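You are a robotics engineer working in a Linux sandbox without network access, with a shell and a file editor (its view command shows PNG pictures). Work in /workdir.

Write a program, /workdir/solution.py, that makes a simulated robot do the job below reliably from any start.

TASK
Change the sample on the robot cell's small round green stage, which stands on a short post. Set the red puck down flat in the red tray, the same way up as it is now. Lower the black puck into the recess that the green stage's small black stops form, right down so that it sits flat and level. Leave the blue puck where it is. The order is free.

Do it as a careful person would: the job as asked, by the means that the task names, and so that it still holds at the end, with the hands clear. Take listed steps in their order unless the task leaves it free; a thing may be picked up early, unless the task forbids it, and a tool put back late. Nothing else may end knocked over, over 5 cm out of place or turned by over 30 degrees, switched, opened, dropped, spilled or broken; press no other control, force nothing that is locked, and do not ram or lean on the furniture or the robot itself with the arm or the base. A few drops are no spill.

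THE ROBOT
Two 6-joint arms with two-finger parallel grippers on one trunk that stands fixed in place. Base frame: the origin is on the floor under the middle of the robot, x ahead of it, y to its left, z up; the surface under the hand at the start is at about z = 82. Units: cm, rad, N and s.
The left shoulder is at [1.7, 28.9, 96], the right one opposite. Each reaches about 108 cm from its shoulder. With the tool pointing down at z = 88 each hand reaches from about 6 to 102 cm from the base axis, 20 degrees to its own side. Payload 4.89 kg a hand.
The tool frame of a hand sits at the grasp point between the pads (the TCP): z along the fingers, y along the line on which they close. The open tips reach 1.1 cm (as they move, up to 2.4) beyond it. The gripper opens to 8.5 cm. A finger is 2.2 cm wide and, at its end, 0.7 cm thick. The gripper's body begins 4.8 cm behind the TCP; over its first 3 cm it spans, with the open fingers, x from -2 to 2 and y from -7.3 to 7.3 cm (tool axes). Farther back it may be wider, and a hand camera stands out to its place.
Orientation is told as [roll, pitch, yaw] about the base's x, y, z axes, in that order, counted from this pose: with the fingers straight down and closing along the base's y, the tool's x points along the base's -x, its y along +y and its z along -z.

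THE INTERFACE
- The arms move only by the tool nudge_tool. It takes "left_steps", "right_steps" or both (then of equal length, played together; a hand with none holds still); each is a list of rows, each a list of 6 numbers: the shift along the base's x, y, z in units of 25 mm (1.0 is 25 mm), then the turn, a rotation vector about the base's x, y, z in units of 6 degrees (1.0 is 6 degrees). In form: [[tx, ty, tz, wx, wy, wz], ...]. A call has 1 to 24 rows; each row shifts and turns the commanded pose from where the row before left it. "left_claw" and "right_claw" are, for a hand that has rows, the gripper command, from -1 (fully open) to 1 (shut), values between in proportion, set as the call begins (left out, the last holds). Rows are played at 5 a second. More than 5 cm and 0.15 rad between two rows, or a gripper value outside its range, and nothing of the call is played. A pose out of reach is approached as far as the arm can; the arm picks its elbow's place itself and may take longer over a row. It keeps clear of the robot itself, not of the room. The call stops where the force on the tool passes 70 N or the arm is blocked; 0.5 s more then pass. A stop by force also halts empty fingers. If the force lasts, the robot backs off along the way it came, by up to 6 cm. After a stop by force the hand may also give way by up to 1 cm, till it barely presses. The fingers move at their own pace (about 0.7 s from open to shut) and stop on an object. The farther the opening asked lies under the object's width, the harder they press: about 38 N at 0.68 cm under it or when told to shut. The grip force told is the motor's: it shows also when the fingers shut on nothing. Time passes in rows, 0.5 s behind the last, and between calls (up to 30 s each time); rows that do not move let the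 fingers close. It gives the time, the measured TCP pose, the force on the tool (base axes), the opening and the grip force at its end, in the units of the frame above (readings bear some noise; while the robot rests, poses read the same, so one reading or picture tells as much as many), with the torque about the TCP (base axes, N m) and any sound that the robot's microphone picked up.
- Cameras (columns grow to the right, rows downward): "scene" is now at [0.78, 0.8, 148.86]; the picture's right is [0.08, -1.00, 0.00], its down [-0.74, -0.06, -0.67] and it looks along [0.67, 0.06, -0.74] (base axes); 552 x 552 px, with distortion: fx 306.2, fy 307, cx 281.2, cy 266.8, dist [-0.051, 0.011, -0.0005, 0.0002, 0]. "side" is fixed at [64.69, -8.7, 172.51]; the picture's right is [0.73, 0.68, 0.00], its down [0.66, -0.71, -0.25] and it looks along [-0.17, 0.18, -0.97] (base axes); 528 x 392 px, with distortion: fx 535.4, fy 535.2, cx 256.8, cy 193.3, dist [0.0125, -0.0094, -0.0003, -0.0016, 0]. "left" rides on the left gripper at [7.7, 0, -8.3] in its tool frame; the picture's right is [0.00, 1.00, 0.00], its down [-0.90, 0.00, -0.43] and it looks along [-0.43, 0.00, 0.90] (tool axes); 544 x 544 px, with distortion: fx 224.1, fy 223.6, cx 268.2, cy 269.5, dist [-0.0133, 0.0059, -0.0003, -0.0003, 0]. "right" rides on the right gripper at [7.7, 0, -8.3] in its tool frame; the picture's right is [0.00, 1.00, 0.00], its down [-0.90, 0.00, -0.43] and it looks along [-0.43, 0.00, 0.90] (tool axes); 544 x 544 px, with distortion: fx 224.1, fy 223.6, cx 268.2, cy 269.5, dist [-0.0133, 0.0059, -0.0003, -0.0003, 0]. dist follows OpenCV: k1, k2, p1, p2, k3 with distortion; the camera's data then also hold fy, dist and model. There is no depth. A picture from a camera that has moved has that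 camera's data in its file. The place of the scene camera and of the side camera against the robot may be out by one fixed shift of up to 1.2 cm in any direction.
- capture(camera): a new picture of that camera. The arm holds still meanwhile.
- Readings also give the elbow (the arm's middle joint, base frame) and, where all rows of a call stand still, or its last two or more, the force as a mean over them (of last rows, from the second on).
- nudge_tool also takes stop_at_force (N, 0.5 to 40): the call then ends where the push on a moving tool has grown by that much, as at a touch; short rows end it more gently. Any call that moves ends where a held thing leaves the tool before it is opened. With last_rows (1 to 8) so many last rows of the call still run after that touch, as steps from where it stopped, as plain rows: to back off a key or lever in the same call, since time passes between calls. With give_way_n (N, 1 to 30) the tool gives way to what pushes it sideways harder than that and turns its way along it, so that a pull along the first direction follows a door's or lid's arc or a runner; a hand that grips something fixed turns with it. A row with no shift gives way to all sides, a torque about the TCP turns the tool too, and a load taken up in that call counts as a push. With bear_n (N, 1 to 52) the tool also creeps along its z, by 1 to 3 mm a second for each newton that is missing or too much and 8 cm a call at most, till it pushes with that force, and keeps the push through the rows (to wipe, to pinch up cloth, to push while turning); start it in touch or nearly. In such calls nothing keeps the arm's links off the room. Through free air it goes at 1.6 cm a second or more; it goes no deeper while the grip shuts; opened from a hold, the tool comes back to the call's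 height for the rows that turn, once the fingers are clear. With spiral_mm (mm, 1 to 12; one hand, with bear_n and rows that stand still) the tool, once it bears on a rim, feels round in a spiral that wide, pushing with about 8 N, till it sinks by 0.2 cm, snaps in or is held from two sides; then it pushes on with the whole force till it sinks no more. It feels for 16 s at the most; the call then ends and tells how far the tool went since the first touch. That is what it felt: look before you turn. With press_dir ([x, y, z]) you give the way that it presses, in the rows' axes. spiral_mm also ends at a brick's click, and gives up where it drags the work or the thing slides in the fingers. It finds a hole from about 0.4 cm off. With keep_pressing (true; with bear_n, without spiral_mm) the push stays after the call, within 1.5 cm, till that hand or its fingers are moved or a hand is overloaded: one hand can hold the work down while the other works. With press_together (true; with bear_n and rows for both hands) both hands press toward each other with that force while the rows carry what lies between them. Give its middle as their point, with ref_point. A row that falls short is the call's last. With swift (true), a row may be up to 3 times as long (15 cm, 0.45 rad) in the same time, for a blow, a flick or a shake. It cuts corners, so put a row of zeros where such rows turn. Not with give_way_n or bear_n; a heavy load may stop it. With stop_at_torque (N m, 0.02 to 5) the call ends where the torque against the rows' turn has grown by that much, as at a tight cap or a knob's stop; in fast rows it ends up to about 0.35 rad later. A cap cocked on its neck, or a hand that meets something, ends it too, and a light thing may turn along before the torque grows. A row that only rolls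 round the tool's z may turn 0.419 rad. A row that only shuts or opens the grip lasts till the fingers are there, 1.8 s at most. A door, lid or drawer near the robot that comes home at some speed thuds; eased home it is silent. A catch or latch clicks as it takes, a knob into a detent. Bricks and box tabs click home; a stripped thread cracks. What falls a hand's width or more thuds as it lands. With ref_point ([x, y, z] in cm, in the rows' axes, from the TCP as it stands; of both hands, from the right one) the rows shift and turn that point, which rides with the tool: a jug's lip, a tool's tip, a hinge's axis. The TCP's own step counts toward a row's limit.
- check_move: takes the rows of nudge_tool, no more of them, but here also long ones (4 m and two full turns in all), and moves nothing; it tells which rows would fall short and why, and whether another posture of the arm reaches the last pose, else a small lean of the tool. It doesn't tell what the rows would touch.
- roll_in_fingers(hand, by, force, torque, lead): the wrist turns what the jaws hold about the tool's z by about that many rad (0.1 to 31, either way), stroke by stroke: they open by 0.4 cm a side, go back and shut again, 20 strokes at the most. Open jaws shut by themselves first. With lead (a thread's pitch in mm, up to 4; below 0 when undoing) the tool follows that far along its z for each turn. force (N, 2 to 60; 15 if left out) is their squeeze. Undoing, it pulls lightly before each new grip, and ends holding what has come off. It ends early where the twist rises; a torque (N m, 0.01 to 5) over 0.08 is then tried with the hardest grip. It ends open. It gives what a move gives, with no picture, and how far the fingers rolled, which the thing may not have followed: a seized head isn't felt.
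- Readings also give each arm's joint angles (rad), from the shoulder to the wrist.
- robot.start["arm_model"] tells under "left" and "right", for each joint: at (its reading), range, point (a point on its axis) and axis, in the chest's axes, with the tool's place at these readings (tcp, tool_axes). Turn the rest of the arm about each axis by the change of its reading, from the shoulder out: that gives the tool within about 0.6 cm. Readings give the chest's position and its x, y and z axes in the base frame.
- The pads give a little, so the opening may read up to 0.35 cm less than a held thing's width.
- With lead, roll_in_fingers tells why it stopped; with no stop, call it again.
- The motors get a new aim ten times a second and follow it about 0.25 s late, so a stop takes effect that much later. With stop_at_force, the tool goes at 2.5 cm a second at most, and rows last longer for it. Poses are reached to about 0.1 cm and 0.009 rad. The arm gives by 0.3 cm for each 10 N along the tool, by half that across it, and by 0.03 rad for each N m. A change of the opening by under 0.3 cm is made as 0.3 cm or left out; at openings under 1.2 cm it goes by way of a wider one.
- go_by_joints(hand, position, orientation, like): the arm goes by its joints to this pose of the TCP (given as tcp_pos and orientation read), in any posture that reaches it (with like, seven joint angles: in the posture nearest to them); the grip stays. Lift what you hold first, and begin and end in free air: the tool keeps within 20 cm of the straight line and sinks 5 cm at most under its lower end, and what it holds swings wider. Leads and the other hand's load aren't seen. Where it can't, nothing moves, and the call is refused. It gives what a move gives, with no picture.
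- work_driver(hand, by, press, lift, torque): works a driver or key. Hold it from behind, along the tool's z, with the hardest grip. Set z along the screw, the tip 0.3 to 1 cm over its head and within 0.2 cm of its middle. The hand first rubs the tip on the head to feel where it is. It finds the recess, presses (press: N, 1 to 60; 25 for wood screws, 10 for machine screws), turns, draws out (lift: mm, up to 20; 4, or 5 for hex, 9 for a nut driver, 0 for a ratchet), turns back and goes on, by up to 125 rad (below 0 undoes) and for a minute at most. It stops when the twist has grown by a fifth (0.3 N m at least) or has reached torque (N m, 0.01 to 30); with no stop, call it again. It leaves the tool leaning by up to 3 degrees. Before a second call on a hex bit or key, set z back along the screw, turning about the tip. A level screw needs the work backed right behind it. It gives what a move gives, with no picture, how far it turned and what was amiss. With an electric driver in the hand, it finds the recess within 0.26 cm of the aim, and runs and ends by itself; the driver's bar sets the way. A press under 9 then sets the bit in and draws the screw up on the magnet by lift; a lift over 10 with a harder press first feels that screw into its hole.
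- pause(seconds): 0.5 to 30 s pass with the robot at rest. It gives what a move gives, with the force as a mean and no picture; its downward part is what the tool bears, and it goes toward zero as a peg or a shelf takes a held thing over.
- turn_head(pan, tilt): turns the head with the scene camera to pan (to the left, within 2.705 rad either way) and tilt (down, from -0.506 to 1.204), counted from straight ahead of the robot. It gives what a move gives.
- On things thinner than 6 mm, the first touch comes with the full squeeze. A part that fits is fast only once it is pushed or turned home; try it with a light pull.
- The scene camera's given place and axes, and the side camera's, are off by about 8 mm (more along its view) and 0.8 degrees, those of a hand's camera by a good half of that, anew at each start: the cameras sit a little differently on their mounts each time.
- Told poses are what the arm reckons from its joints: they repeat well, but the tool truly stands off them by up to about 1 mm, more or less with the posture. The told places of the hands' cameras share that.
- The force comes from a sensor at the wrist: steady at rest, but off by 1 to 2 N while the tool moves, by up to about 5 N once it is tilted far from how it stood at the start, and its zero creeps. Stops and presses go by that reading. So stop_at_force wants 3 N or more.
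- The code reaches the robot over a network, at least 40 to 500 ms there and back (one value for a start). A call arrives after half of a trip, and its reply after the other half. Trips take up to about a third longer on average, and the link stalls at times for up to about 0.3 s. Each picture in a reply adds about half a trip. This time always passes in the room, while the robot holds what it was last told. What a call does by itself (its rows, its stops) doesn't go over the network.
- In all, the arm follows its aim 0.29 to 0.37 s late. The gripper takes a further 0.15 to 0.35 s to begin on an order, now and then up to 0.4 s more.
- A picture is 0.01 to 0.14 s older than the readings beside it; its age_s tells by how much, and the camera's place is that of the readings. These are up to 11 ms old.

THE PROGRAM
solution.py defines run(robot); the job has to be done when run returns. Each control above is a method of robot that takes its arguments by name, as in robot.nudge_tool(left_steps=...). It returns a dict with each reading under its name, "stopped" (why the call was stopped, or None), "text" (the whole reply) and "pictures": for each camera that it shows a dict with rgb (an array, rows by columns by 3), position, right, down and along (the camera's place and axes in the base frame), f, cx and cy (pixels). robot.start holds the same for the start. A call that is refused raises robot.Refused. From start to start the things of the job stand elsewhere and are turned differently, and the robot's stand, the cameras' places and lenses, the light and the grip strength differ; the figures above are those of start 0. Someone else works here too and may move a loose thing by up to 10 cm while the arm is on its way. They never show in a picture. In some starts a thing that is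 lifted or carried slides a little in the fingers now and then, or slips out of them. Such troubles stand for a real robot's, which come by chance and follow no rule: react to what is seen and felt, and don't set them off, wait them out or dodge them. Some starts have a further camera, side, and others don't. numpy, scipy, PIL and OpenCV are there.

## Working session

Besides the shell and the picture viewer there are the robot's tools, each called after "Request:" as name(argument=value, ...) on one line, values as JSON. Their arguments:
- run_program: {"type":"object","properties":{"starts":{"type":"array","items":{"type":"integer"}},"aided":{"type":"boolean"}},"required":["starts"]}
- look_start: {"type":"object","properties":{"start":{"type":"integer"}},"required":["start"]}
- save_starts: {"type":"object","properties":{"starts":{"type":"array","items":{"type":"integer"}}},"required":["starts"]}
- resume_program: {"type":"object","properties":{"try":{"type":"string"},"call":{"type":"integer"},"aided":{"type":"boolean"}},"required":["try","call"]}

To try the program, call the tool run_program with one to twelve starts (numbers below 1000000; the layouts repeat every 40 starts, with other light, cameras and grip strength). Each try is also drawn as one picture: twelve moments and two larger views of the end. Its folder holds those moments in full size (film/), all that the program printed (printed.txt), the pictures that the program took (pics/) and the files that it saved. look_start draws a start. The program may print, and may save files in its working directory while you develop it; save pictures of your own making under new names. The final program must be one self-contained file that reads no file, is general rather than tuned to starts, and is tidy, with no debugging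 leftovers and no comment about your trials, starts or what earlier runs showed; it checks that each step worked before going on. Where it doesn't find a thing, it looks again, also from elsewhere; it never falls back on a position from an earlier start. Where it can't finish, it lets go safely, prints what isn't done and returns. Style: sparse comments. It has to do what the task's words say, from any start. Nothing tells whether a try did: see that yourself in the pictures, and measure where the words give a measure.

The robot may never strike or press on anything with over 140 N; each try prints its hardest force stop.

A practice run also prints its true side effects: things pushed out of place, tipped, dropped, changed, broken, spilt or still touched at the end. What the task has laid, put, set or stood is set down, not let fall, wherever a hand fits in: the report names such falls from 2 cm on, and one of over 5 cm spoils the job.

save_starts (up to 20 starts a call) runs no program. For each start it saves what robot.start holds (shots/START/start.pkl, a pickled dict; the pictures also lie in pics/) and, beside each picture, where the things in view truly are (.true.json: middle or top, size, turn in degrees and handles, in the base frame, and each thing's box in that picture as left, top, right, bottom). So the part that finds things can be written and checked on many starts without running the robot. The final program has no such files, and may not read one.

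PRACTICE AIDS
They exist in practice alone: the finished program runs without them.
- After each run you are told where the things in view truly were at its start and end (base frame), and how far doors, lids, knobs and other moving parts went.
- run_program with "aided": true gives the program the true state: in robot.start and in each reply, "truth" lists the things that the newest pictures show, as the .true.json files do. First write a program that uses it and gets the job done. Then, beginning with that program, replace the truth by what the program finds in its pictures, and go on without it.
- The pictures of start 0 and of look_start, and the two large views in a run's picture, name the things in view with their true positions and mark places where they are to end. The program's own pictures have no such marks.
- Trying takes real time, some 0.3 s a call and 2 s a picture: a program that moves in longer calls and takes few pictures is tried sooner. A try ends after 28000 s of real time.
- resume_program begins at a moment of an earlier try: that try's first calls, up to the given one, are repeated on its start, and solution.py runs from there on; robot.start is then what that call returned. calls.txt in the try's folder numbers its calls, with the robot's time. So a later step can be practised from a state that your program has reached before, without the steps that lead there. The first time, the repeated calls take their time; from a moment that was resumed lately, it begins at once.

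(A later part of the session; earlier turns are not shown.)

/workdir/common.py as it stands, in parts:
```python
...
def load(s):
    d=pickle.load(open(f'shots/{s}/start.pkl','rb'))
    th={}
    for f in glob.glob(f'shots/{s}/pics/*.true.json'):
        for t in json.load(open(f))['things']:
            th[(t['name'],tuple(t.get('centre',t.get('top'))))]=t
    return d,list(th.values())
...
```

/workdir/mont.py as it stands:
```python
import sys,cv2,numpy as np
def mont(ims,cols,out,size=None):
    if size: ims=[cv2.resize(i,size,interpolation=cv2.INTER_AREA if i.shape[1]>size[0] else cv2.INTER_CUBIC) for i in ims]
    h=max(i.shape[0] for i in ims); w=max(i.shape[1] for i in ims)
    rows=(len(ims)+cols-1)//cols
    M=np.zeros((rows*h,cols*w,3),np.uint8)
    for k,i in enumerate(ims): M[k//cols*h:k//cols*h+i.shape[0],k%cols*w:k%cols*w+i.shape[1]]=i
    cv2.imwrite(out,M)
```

Request:
run_program(starts=[0], aided=true)

```text
start 0: the program ran to its end; ended at 18 s after 21 calls; force stops 0; side effects: none; picture: runs/003_start0/film.png
truly, at the start (base frame, cm): round workpiece middle [71.0, 4.8, 91.2], turned -5.0 degrees; reject tray top [63.9, -9.6, 82.4], turned 85.0 degrees; round workpiece middle [73.8, -2.2, 83.2], turned 18.0 degrees; first cell pick-up nest top [71.0, 4.8, 90.0], turned -5.0 degrees; reject tray middle [63.9, -9.6, 83.2], turned 85.0 degrees; round workpiece middle [79.2, -12.4, 83.2], turned 20.0 degrees; first cell emergency stop middle [30.3, 9.0, 78.8], slid to 0.0 (shut 0.0, open 1.0); first cell teach button middle [35.0, 16.9, 76.5], slid to -0.0 (shut 0.0, open 0.4); first cell master button middle [36.6, 8.5, 76.5], slid to -0.0 (shut 0.0, open 0.4)
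truly, at the end (base frame, cm): round workpiece middle [71.0, 4.8, 91.2], turned -5.0 degrees; reject tray top [63.9, -9.6, 82.4], turned 85.0 degrees; round workpiece middle [73.8, -2.2, 83.2], turned 18.0 degrees; first cell pick-up nest top [71.0, 4.8, 90.0], turned -5.0 degrees; round workpiece middle [79.2, -12.4, 83.2], turned 20.0 degrees; reject tray middle [63.9, -9.6, 83.2], turned 85.0 degrees; teach pendant middle [99.5, -9.1, 83.7], turned -8.0 degrees; first cell emergency stop middle [30.3, 9.0, 78.8], slid to 0.0 (shut 0.0, open 1.0); first cell teach button middle [35.0, 16.9, 76.5], slid to -0.0 (shut 0.0, open 0.4); first cell master button middle [36.6, 8.5, 76.5], slid to -0.0 (shut 0.0, open 0.4)
truly, parts that move: first cell emergency stop slides from 0 (shut) to 10 (open) mm: 0 at the start, 0 to 0 on the way, 0 at the end; first cell teach button slides from 0 (shut) to 4 (open) mm: -0 at the start, -0 to -0 on the way, -0 at the end; first cell master button slides from 0 (shut) to 4 (open) mm: -0 at the start, -0 to -0 on the way, -0 at the end; first cell motors button slides from 0 (shut) to 4 (open) mm: -0 at the start, -0 to -0 on the way, -0 at the end
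ruth', 'pictures'])
move [ 70  -5 106] -> [70.0, -4.98, 105.99] [0.0, 0.002, 0.0] None [] 3.9 3.049816131591797
move [ 71.    4.8 104. ] -> [70.97, 4.77, 103.95] [-0.001, 0.0, 0.0] None [] 5.9 2.342867612838745
move [71.   4.8 97. ] -> [70.97, 4.76, 97.05] [0.0, 0.002, 0.0] None [] 7.5 1.8949432373046875
move [71.   4.8 97. ] -> [71.04, 4.85, 96.99] [-0.002, 0.0, -0.783] None [] 10.2 4.695327281951904
move [71.   4.8 97. ] -> [71.04, 4.85, 96.99] [-0.001, 0.0, -1.662] None [] 13.0 3.893697500228882
move [ 74  -6 104] -> [73.99, -6.09, 104.07] [0.0, -0.002, -1.66] None [] 15.2 3.0060596466064453
move [ 72  -6 106] -> [71.95, -6.01, 105.92] [0.0, -0.347, -1.653] None [] 17.6 3.2871391773223877
{'stopped': None, 'text': 'right hand would fall short: row 1 (row 1: joint 3 at its end (1 is at the shoulder); short by 22.8 cm and 0.0 rad; no clear posture reaches the last pose from here)', 'right hand would fall short': 'row 1 (row 1: joint 3 at its end (1 is at the shoulder); short by 22.8 cm and 0.0 rad; no clear posture reaches the last pose from here)', 'truth': [{'name': 'round workpiece', 'centre': [71.0, 4.8, 91.2], 'size': [4.0, 4.0, 2.5], 'yaw': -5.0, 'tilt': 0, 'foot_top_z': [90.0, 92.5]}, {'name': 'reject tray', 'top': [63.9, -9.6, 82.4], 'size': [13.0, 7.5], 'yaw': 85.0}, {'name': 'round workpiece', 'centre': [73.8, -2.2, 83.2], 'size': [4.0, 4.0, 2.5], 'yaw': 18.0, 'tilt': 0, 'foot_top_z': [82.0, 84.5]}, {'name': 'first cell pick-up nest', 'top': [71.0, 4.8, 90.0], 'size': [4.6, 4.6], 'yaw': -5.0}, {'name': 'round workpiece', 'centre': [79.2, -12.4, 83.2], 'size': [4.0, 4.0, 2.5], 'yaw': 20.0, 'tilt': 0, 'foot_top_z': [82.0, 84.5]}, {'name': 'reject tray', 'centre': [63.9, -9.6, 83.2], 'size': [14.0, 8.5, 2.5], 'yaw': 85.0, 'tilt': 0, 'foot_top_z': [82.0, 84.5]}, {'name':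 'teach pendant', 'centre': [99.5, -9.1, 83.7], 'size': [19.0, 12.5, 3.4], 'yaw': -8.0, 'tilt': 0, 'foot_top_z': [82.0, 85.4]}, {'name': 'first cell emergency stop', 'centre': [30.3, 9.0, 78.8], 'handles': [[30.3, 9.0, 79.4]], 'moves': 'slides', 'axis': [0.0, 0.0, -1.0], 'now': 0.0, 'shut_open': [0.0, 1.0]}, {'name': 'first cell teach button', 'centre': [35.0, 16.9, 76.5], 'handles': [[35.0, 16.9, 77.0]], 'moves': 'slides', 'axis': [0.0, 0.0, -1.0], 'now': -0.0, 'shut_open': [0.0, 0.4]}, {'name': 'first cell master button', 'centre': [36.6, 8.5, 76.5], 'handles': [[36.6, 8.5, 77.0]], 'moves': 'slides', 'axis': [0.0, 0.0, -1.0], 'now': -0.0, 'shut_open': [0.0, 0.4]}], 'pictures': {}}
```

```bash
cd /workdir; ls -R runs/003_start0; cut -c1-400 runs/003_start0/printed.txt; cat runs/003_start0/calls.txt | cut -c1-200
```

```text
runs/003_start0:
calls.txt
film
film.png
log.pkl
pics
printed.txt
solution.py

runs/003_start0/film:
00_0s.png
01_0s.png
02_6s.png
03_6s.png
04_8s.png
05_8s.png
06_13s.png
07_13s.png
08_16s.png
09_16s.png
10_18s.png
11_18s.png

runs/003_start0/pics:
000_left.json
000_left.png
000_right.json
000_right.png
000_scene.json
000_scene.png
000_side.json
000_side.png
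002_right.json
002_right.png
004_right.json
004_right.png
007_right.json
007_right.png
009_right.json
009_right.png
010_scene.json
010_scene.png
012_right.json
012_right.png
015_right.json
015_right.png
017_right.json
017_right.png
018_scene.json
018_scene.png
019_side.json
019_side.png
020_left.json
020_left.png
022_right.json
022_right.png
<class 'list'> [{'name': 'round workpiece', 'centre': [71.0, 4.8, 91.2], 'size': [4.0, 4.0, 2.5], 'yaw': -5.0, 'tilt': 0, 'foot_top_z': [90.0, 92.5]}, {'name': 'reject tray', 'top': [63.9, -9.6, 82.4], 'size': [13.0, 7.5], 'yaw': 85.0}, {'name': 'round workpiece', 'centre': [73.8, -2.2, 83.2], 'size': [4.0, 4.0, 2.5], 'yaw': 18.0, 'tilt': 0, 'foot_top_z': [82.0, 84.5]}, {'name': 'first cell pick-u
move [ 60  -5 112] -> [59.98, -4.93, 111.96] [-0.001, 0.0, 0.0] None [] 1.9 3.383878231048584
clock: 1.9
left_tcp_pos: [45.0, 14.91, 120.15]
left_orientation: [0.0, -0.002, -0.002]
left_force: [-0.3, -0.1, 0.1]
left_ft_torque: [0.03, -0.05, 0.0]
left_grip_width: 8.51
left_grasp_force: 0.0
left_joint angles: [0.321, -0.075, 0.0, 1.494, 1.419, 1.571, 0.321]
left_elbow: [2.69, 42.3, 138.41]
right_tcp_pos: [59.98, -4.93, 111.96]
right_orientation: [-0.001, 0.0, 0.0]
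right_force: [0.4, 0.5, 0.0]
right_ft_torque: [-0.08, 0.06, -0.01]
right_grip_width: 8.51
right_grasp_force: 0.1
right_joint angles: [0.396, 0.36, 0.0, 1.203, 1.56, 1.573, 0.396]
right_elbow: [19.49, -35.6, 135.8]
right joints allow a turn about the tool's z of: [2.618, -3.316]
chest position: [0.0, 0.0, 96.0]
chest axes: [[1.0, 0.0001, 0.0], [-0.0001, 1.0, 0.0], [0.0, 0.0, 1.0]]
head pan, tilt: [0.086, 0.833]
dict_keys(['stopped', 'text', 'clock', 'left_tcp_pos', 'left_orientation', 'left_force', 'left_ft_torque', 'left_grip_width', 'left_grasp_force', 'left_joint angles', 'left_elbow', 'right_tcp_pos', 'right_orientation', 'right_force', 'right_ft_torque', 'right_grip_width', 'right_grasp_force', 'right_joint angles', 'right_elbow', "right joints allow a turn about the tool's z of", 'chest position', 
taken
dict_keys(['stopped', 'text', 'taken', 'truth', 'pictures'])
move [ 70  -5 106] -> [70.0, -4.98, 105.99] [0.0, 0.002, 0.0] None [] 3.9 3.049816131591797
move [ 71.    4.8 104. ] -> [70.97, 4.77, 103.95] [-0.001, 0.0, 0.0] None [] 5.9 2.342867612838745
move [71.   4.8 97. ] -> [70.97, 4.76, 97.05] [0.0, 0.002, 0.0] None [] 7.5 1.8949432373046875
move [71.   4.8 97. ] -> [71.04, 4.85, 96.99] [-0.002, 0.0, -0.783] None [] 10.2 4.695327281951904
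move [71.   4.8 97. ] -> [71.04, 4.85, 96.99] [-0.001, 0.0, -1.662] None [] 13.0 3.893697500228882
move [ 74  -6 104] -> [73.99, -6.09, 104.07] [0.0, -0.002, -1.66] None [] 15.2 3.0060596466064453
move [ 72  -6 106] -> [71.95, -6.01, 105.92] [0.0, -0.347, -1.653] None [] 17.6 3.2871391773223877
{'stopped': None, 'text': 'right hand would fall short: row 1 (row 1: joint 3 at its end (1 is at the shoulder); short by 22.8 cm and 0.0 rad; no clear posture reaches the last pose from here)', 'right hand would fall short': 'row 1 (row 1: joint 3 at its end (1 is at the shoulder); short by 22.8 cm and 0.0 rad; no clear posture reaches the last pose from here)', 'truth': [{'name': 'round workpiec
1 1.9 s nudge_tool
2 2.1 s capture
3 3.9 s nudge_tool
4 4.1 s capture
5 5.9 s nudge_tool
6 6.0 s capture
7 7.5 s nudge_tool
8 7.6 s capture
9 7.8 s capture
10 10.2 s nudge_tool
11 10.3 s capture
12 13.0 s nudge_tool
13 13.2 s capture
14 15.2 s nudge_tool
15 15.3 s capture
16 15.5 s capture
17 15.7 s capture
18 15.9 s capture
19 17.6 s nudge_tool
20 17.7 s capture
21 17.9 s check_move
```

View /workdir/runs/003_start0/film.png

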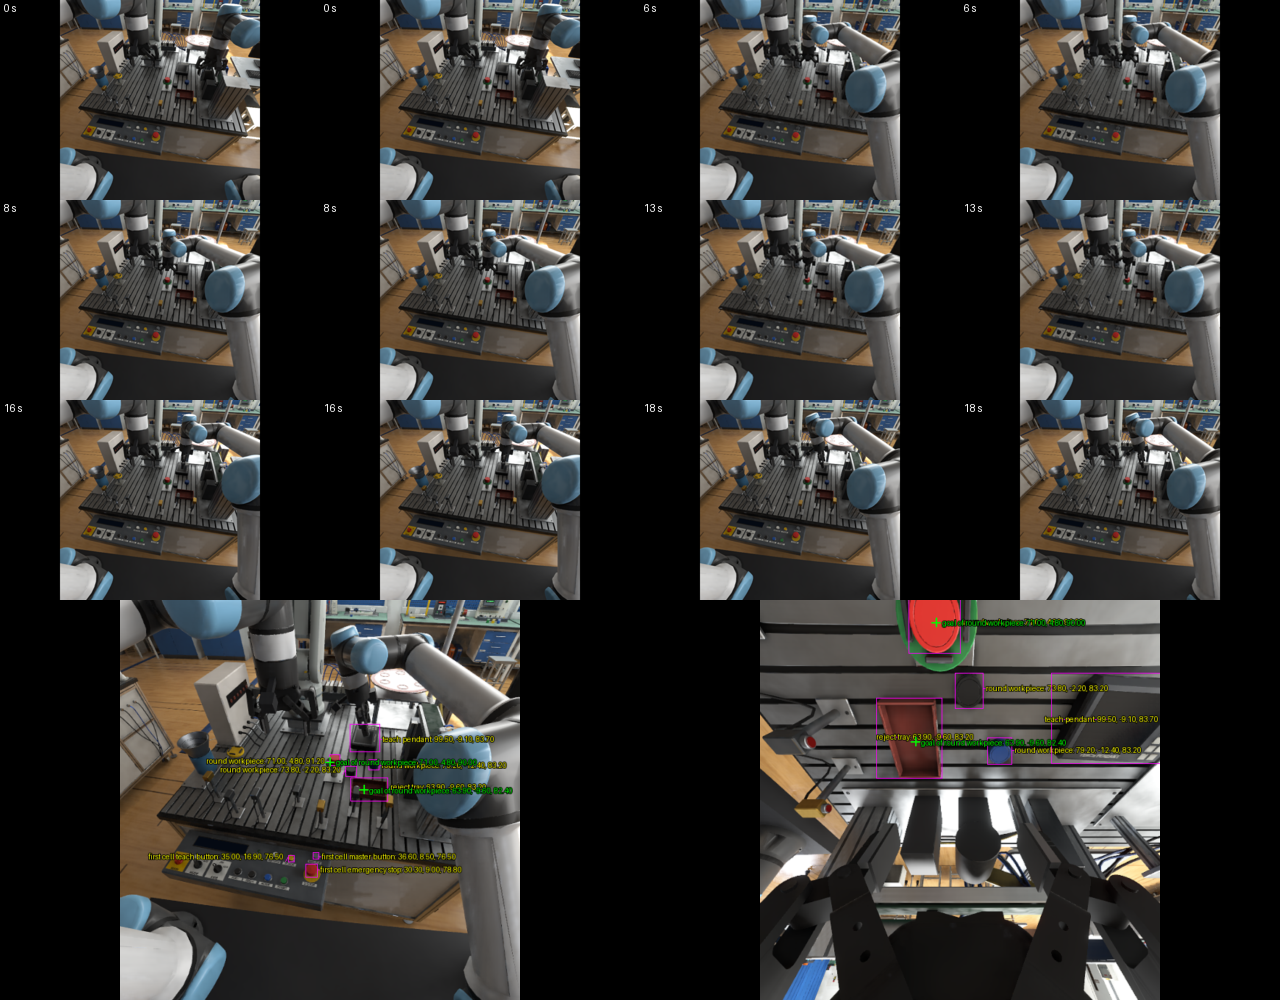

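```bash
cd /workdir; python3 - <<'E'
from mont import *
d='runs/003_start0/pics/'
ims=[cv2.imread(d+n+'.png') for n in ['002_right','004_right','007_right','009_right','012_right','015_right','017_right','020_left','019_side']]
mont(ims,3,'v/a.png')
E
```

```text
(no output)
```

View /workdir/v/a.png

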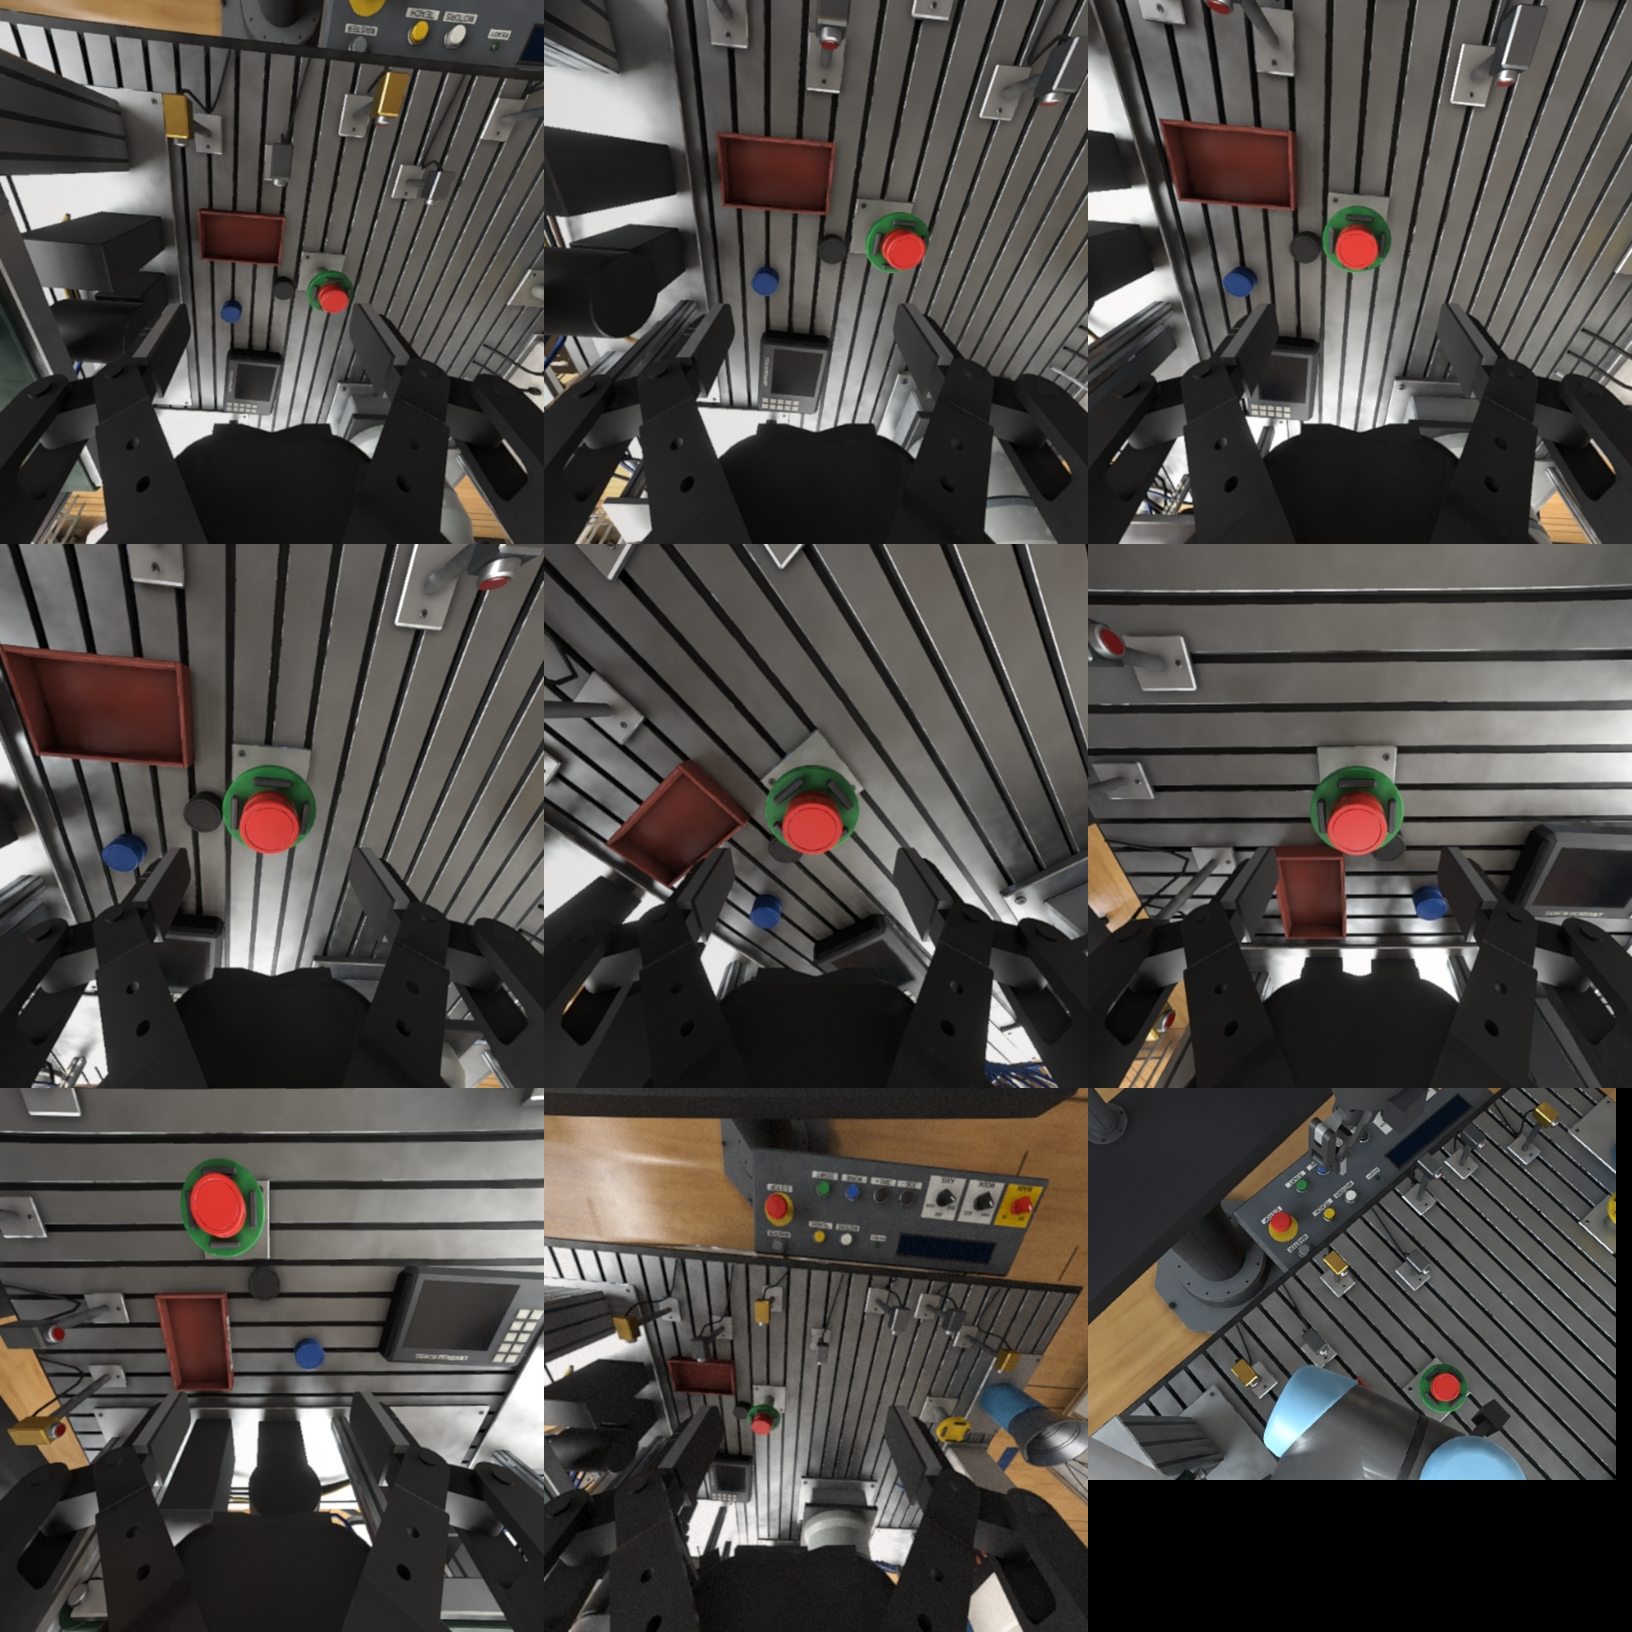

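```bash
cd /workdir; python3 - <<'E'
from mont import *
d='runs/003_start0/pics/'
ims=[]
for n,(x,y) in [('009_right',(245,265)),('012_right',(265,265)),('015_right',(270,270)),('017_right',(235,140)),('004_right',(335,240)),('009_right',(130,290))]:
    i=cv2.imread(d+n+'.png')[y-75:y+75,x-75:x+75]; i=(255*(i/255.)**0.7).astype(np.uint8)
    ims.append(cv2.resize(i,None,fx=4,fy=4,interpolation=cv2.INTER_CUBIC))
mont(ims,3,'v/a.png')
E
```

```text
(no output)
```

View /workdir/v/a.png

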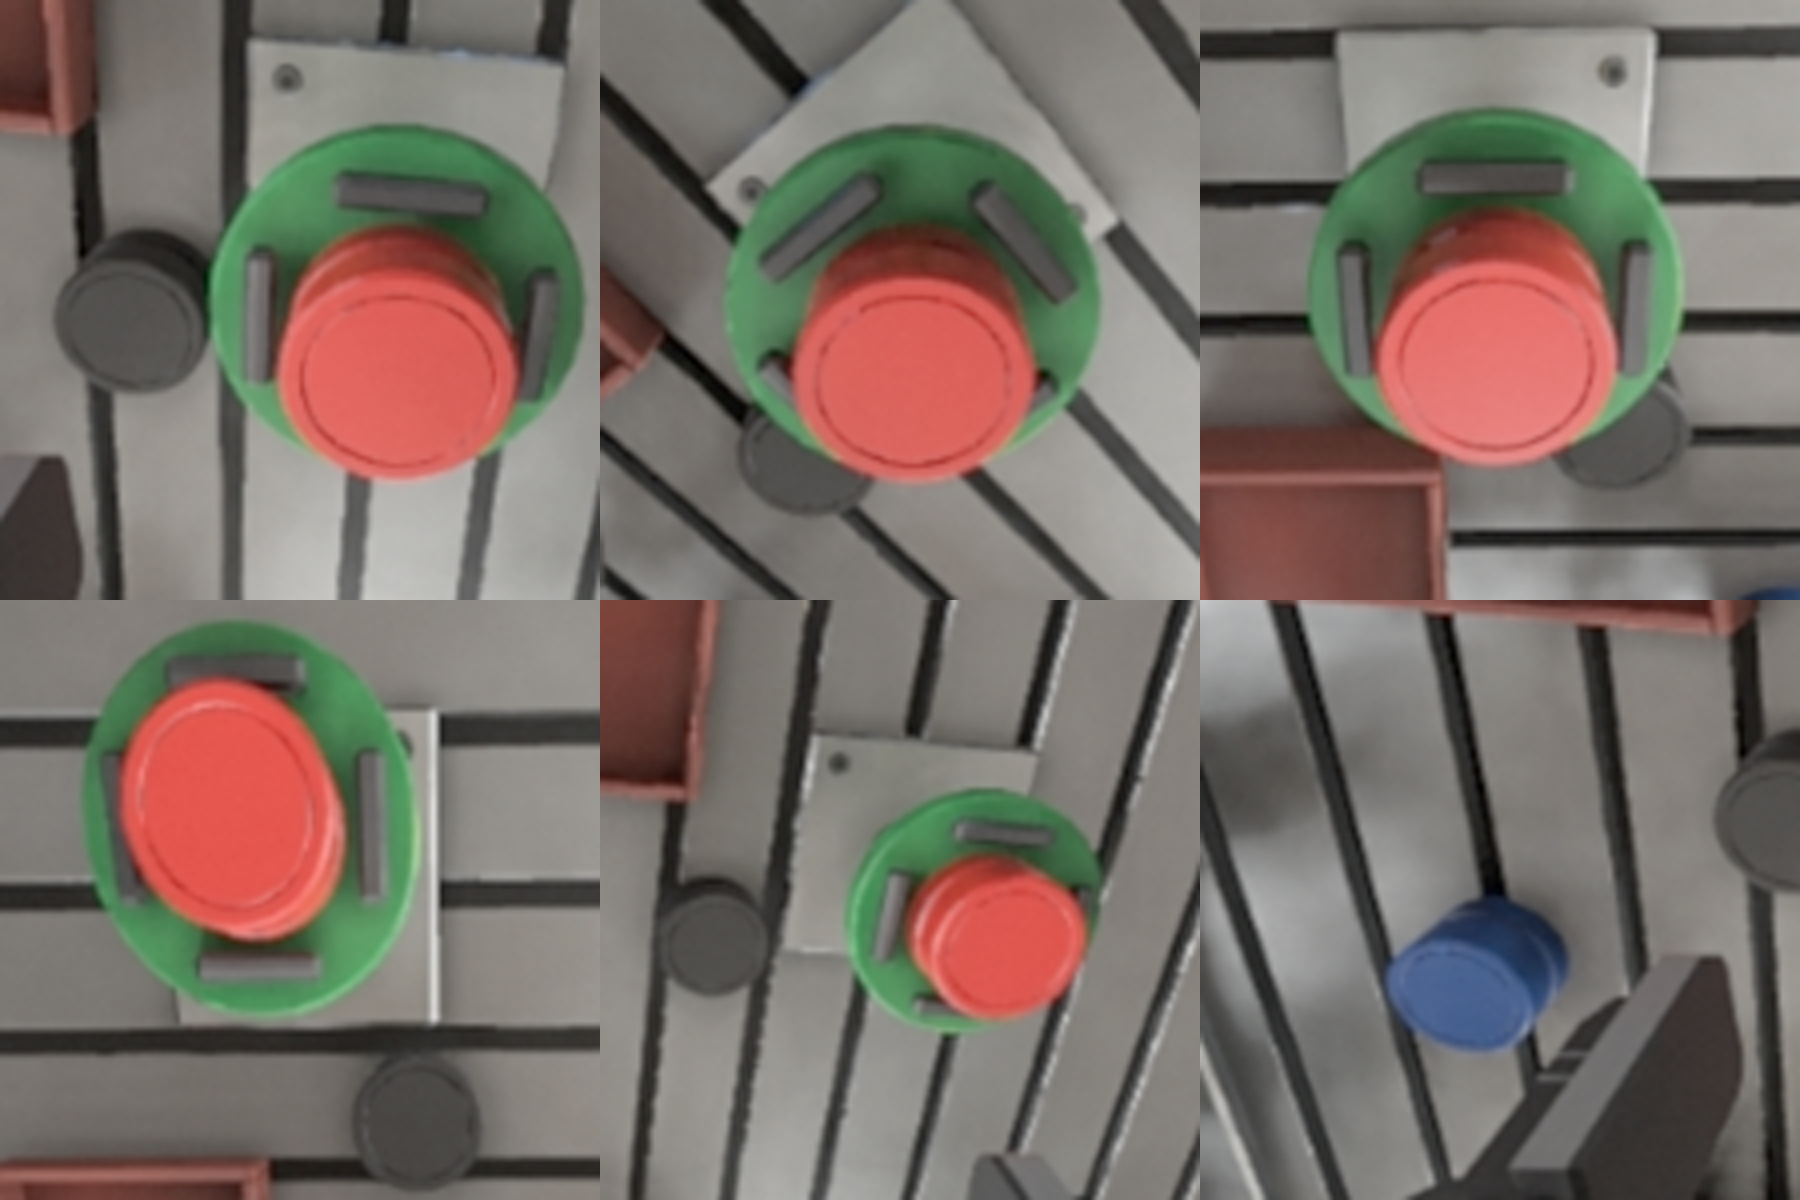

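```bash
cd /workdir; cat > solution.py <<'E'
import numpy as np, pickle, time
from scipy.spatial.transform import Rotation as Rot
R0=np.diag([-1.,1,-1])
def run(robot):
    st={'r':robot.start}; log=[]
    th=robot.start['truth']
    n=[t for t in th if 'nest' in t['name']][0]; o=np.array(n['top'][:2]+[0]); a=n['yaw']
    C=Rot.from_euler('z',a,degrees=True).as_matrix()
    cell=lambda x,y,z:o+C@[x,y,z]
    def pose(h):
        r=st['r']; return np.array(r[h+'_tcp_pos']), Rot.from_euler('xyz',r[h+'_orientation']).as_matrix()@R0
    def move(h,p,R,claw=None):
        p0,Ra=pose(h); w=Rot.from_matrix(R@Ra.T).as_rotvec(); d=np.array(p)-p0
        n=int(max(2,np.ceil(np.linalg.norm(d)/2.5),np.ceil(np.linalg.norm(w)/0.1)))
        kw={h+'_steps':[list(d/n/2.5)+list(w/n/np.radians(6))]*n}
        if claw is not None: kw[h+'_claw']=claw
        st['r']=r=robot.nudge_tool(**kw)
        print('move',np.round(p,1),'->',r[h+'_tcp_pos'],r[h+'_orientation'],r['stopped'],r['clock'],r[h+'_grip_width'])
        return r
    def ori(yaw,lean=0):
        return C@Rot.from_euler('z',yaw,degrees=True).as_matrix()@Rot.from_euler('y',-lean,degrees=True).as_matrix()@R0
    def snap(h,tag):
        r=robot.capture(camera=h); log.append((tag,h,r['pictures'][h],{k:v for k,v in st['r'].items() if k!='pictures'})); return r
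    move('right',[40,-40,122],R0)
    L='left'
    for k,(p,yaw,lean) in enumerate([((-10,0,108),0,0),((0,0,104),0,0),((0,0,96),0,0),((0,0,96),-50,0),((0,0,97),-100,0),((0,-3,100),-90,20),((-5,-12,98),-90,30),((-10,-14,104),-90,20),((8,-14,100),-90,30),((10,-16,110),-90,25),((-10,-20,116),-90,10),((-14,-10,108),-130,20),((-8,0,104),-45,15),((-4,0,104),30,15),((-12,0,106),0,25)]):
        move(L,cell(*p),ori(yaw,lean)); snap(L,f'v{k}')
    move(L,[55,8,112],R0)
    move('right',[55,-22,116],Rot.from_euler('z',90,degrees=True).as_matrix()@Rot.from_euler('y',-50,degrees=True).as_matrix()@R0); snap('right','g0')
    move(L,[55,2,112],Rot.from_euler('z',-90,degrees=True).as_matrix()@R0); snap('right','g1')
    move(L,[55,2,112],Rot.from_euler('z',0,degrees=True).as_matrix()@R0); snap('right','g2')
    move(L,[55,2,112],Rot.from_euler('z',90,degrees=True).as_matrix()@R0); snap('right','g3')
    for c in (-0.5,0.06,0.5,1):
        move(L,[55,2,112],Rot.from_euler('z',90,degrees=True).as_matrix()@R0,claw=c); st['r']=robot.pause(seconds=1); snap('right',f'c{c}'); print(st['r']['left_grip_width'])
    pickle.dump(log,open('log.pkl','wb'))
E
```

```text
(no output)
```

Request:
run_program(starts=[22], aided=true)

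```text
start 22: the program ran to its end; ended at 73 s after 52 calls; force stops 0; side effects: none; picture: runs/004_start22/film.png
truly, at the start (base frame, cm): round workpiece middle [68.5, 14.5, 91.2], turned -5.0 degrees; reject tray top [61.4, 0.1, 82.4], turned 85.0 degrees; round workpiece middle [79.2, 6.7, 83.2], turned 87.0 degrees; first cell pick-up nest top [68.5, 14.5, 90.0], turned -5.0 degrees; first robot wrist middle [81.5, 35.1, 143.0], turned to 0.0 degrees (shut -100.0, open 30.0); reject tray middle [61.4, 0.1, 83.2], turned 85.0 degrees; round workpiece middle [76.7, -2.7, 83.2], turned 20.0 degrees
truly, at the end (base frame, cm): round workpiece middle [68.5, 14.5, 91.2], turned -5.0 degrees; reject tray top [61.4, 0.1, 82.4], turned 85.0 degrees; round workpiece middle [79.2, 6.7, 83.2], turned 87.0 degrees; first cell pick-up nest top [68.5, 14.5, 90.0], turned -5.0 degrees; reject tray middle [61.4, 0.1, 83.2], turned 85.0 degrees; round workpiece middle [76.7, -2.7, 83.2], turned 20.0 degrees; first cell master button middle [34.1, 18.1, 76.5], slid to -0.0 (shut 0.0, open 0.4)
truly, parts that move: first robot wrist turns from -100 (shut) to 30 (open) degrees: 0 at the start, 0 to 0 on the way, 0 at the end; first cell master button slides from 0 (shut) to 4 (open) mm: -0 at the start, -0 to -0 on the way, -0 at the end; first cell teach button slides from 0 (shut) to 4 (open) mm: -0 at the start, -0 to -0 on the way, -0 at the end; first cell emergency stop slides from 0 (shut) to 10 (open) mm: 0 at the start, 0 to 0 on the way, 0 at the end; first cell motors button slides from 0 (shut) to 4 (open) mm: -0 at the start, -0 to -0 on the way, -0 at the end
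move [ 40 -40 122] -> [39.91, -40.01, 121.97] [0.002, -0.002, 0.0] None 3.2 8.53
move [ 58.5  15.4 108. ] -> [58.57, 15.36, 107.92] [0.0, -0.001, -0.082] None 5.6 8.53
move [ 68.5  14.5 104. ] -> [68.51, 14.53, 104.03] [-0.002, 0.0, -0.091] None 7.6 8.53
move [68.5 14.5 96. ] -> [68.53, 14.52, 96.07] [-0.002, -0.002, -0.091] None 9.3 8.53
move [68.5 14.5 96. ] -> [68.51, 14.54, 95.97] [0.003, 0.0, -0.958] None 12.1 8.53
move [68.5 14.5 97. ] -> [68.52, 14.53, 96.89] [0.003, 0.0, -1.833] None 14.9 8.53
move [ 68.2  11.5 100. ] -> [68.3, 11.48, 100.08] [-0.005, -0.344, -1.66] None 16.7 8.53
move [62.5  3.  98. ] -> [62.37, 2.96, 97.9] [0.002, -0.523, -1.655] None 18.7 8.53
move [ 57.3   1.4 104. ] -> [57.33, 1.48, 104.03] [0.0, -0.354, -1.661] None 20.4 8.53
move [ 75.2  -0.1 100. ] -> [75.23, -0.11, 100.05] [-0.002, -0.52, -1.66] None 23.0 8.53
move [ 77.1  -2.3 110. ] -> [77.06, -2.27, 109.99] [0.004, -0.439, -1.653] None 25.0 8.53
move [ 56.8  -4.6 116. ] -> [56.9, -4.53, 116.06] [-0.002, -0.173, -1.656] None 27.8 8.53
move [ 53.7   5.8 108. ] -> [53.65, 5.77, 107.98] [0.0, -0.347, -2.36] None 30.5 8.53
move [ 60.5  15.2 104. ] -> [60.63, 15.21, 103.93] [0.0, -0.262, -0.871] None 34.5 8.53
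move [ 64.5  14.8 104. ] -> [64.53, 14.74, 104.07] [0.004, -0.262, 0.438] None 38.2 8.53
move [ 56.5  15.5 106. ] -> [56.54, 15.55, 105.96] [-0.003, -0.438, -0.087] None 40.4 8.53
move [ 55   8 112] -> [54.96, 8.05, 112.04] [0.0, 0.002, -0.002] None 42.4 8.53
move [ 55 -22 116] -> [55.07, -22.0, 116.02] [0.007, -0.871, 1.569] None 46.8 8.53
move [ 55   2 112] -> [54.92, 1.87, 112.03] [0.001, 0.0, -1.575] None 51.0 8.53
move [ 55   2 112] -> [54.93, 2.07, 112.06] [0.005, -0.002, -0.001] None 55.2 8.53
move [ 55   2 112] -> [54.92, 2.07, 112.06] [0.0, -0.004, 1.569] None 59.3 8.53
move [ 55   2 112] -> [55.03, 2.0, 111.97] [-0.001, 0.005, 1.578] None 60.7 6.45
6.45
move [ 55   2 112] -> [55.03, 1.99, 111.97] [0.0, -0.004, 1.567] None 64.4 4.03
4.03
move [ 55   2 112] -> [54.93, 2.0, 112.07] [-0.002, 0.005, 1.567] None 67.4 2.12
2.12
move [ 55   2 112] -> [55.0, 2.08, 111.96] [0.0, -0.003, 1.572] None 71.1 0.0
0.0
```

```bash
cd /workdir; python3 - <<'E'
from mont import *
import pickle
log=pickle.load(open('runs/004_start22/log.pkl','rb'))
def im(l):
    i=(255*(l[2]['rgb'][...,::-1]/255.)**0.7).astype(np.uint8).copy(); cv2.putText(i,l[0],(5,25),0,1,(0,255,255),2); return i
mont([im(l) for l in log[5:14]],3,'v/a.png')
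mont([im(l) for l in log[14:23]],3,'v/b.png')
E
```

```text
(no output)
```

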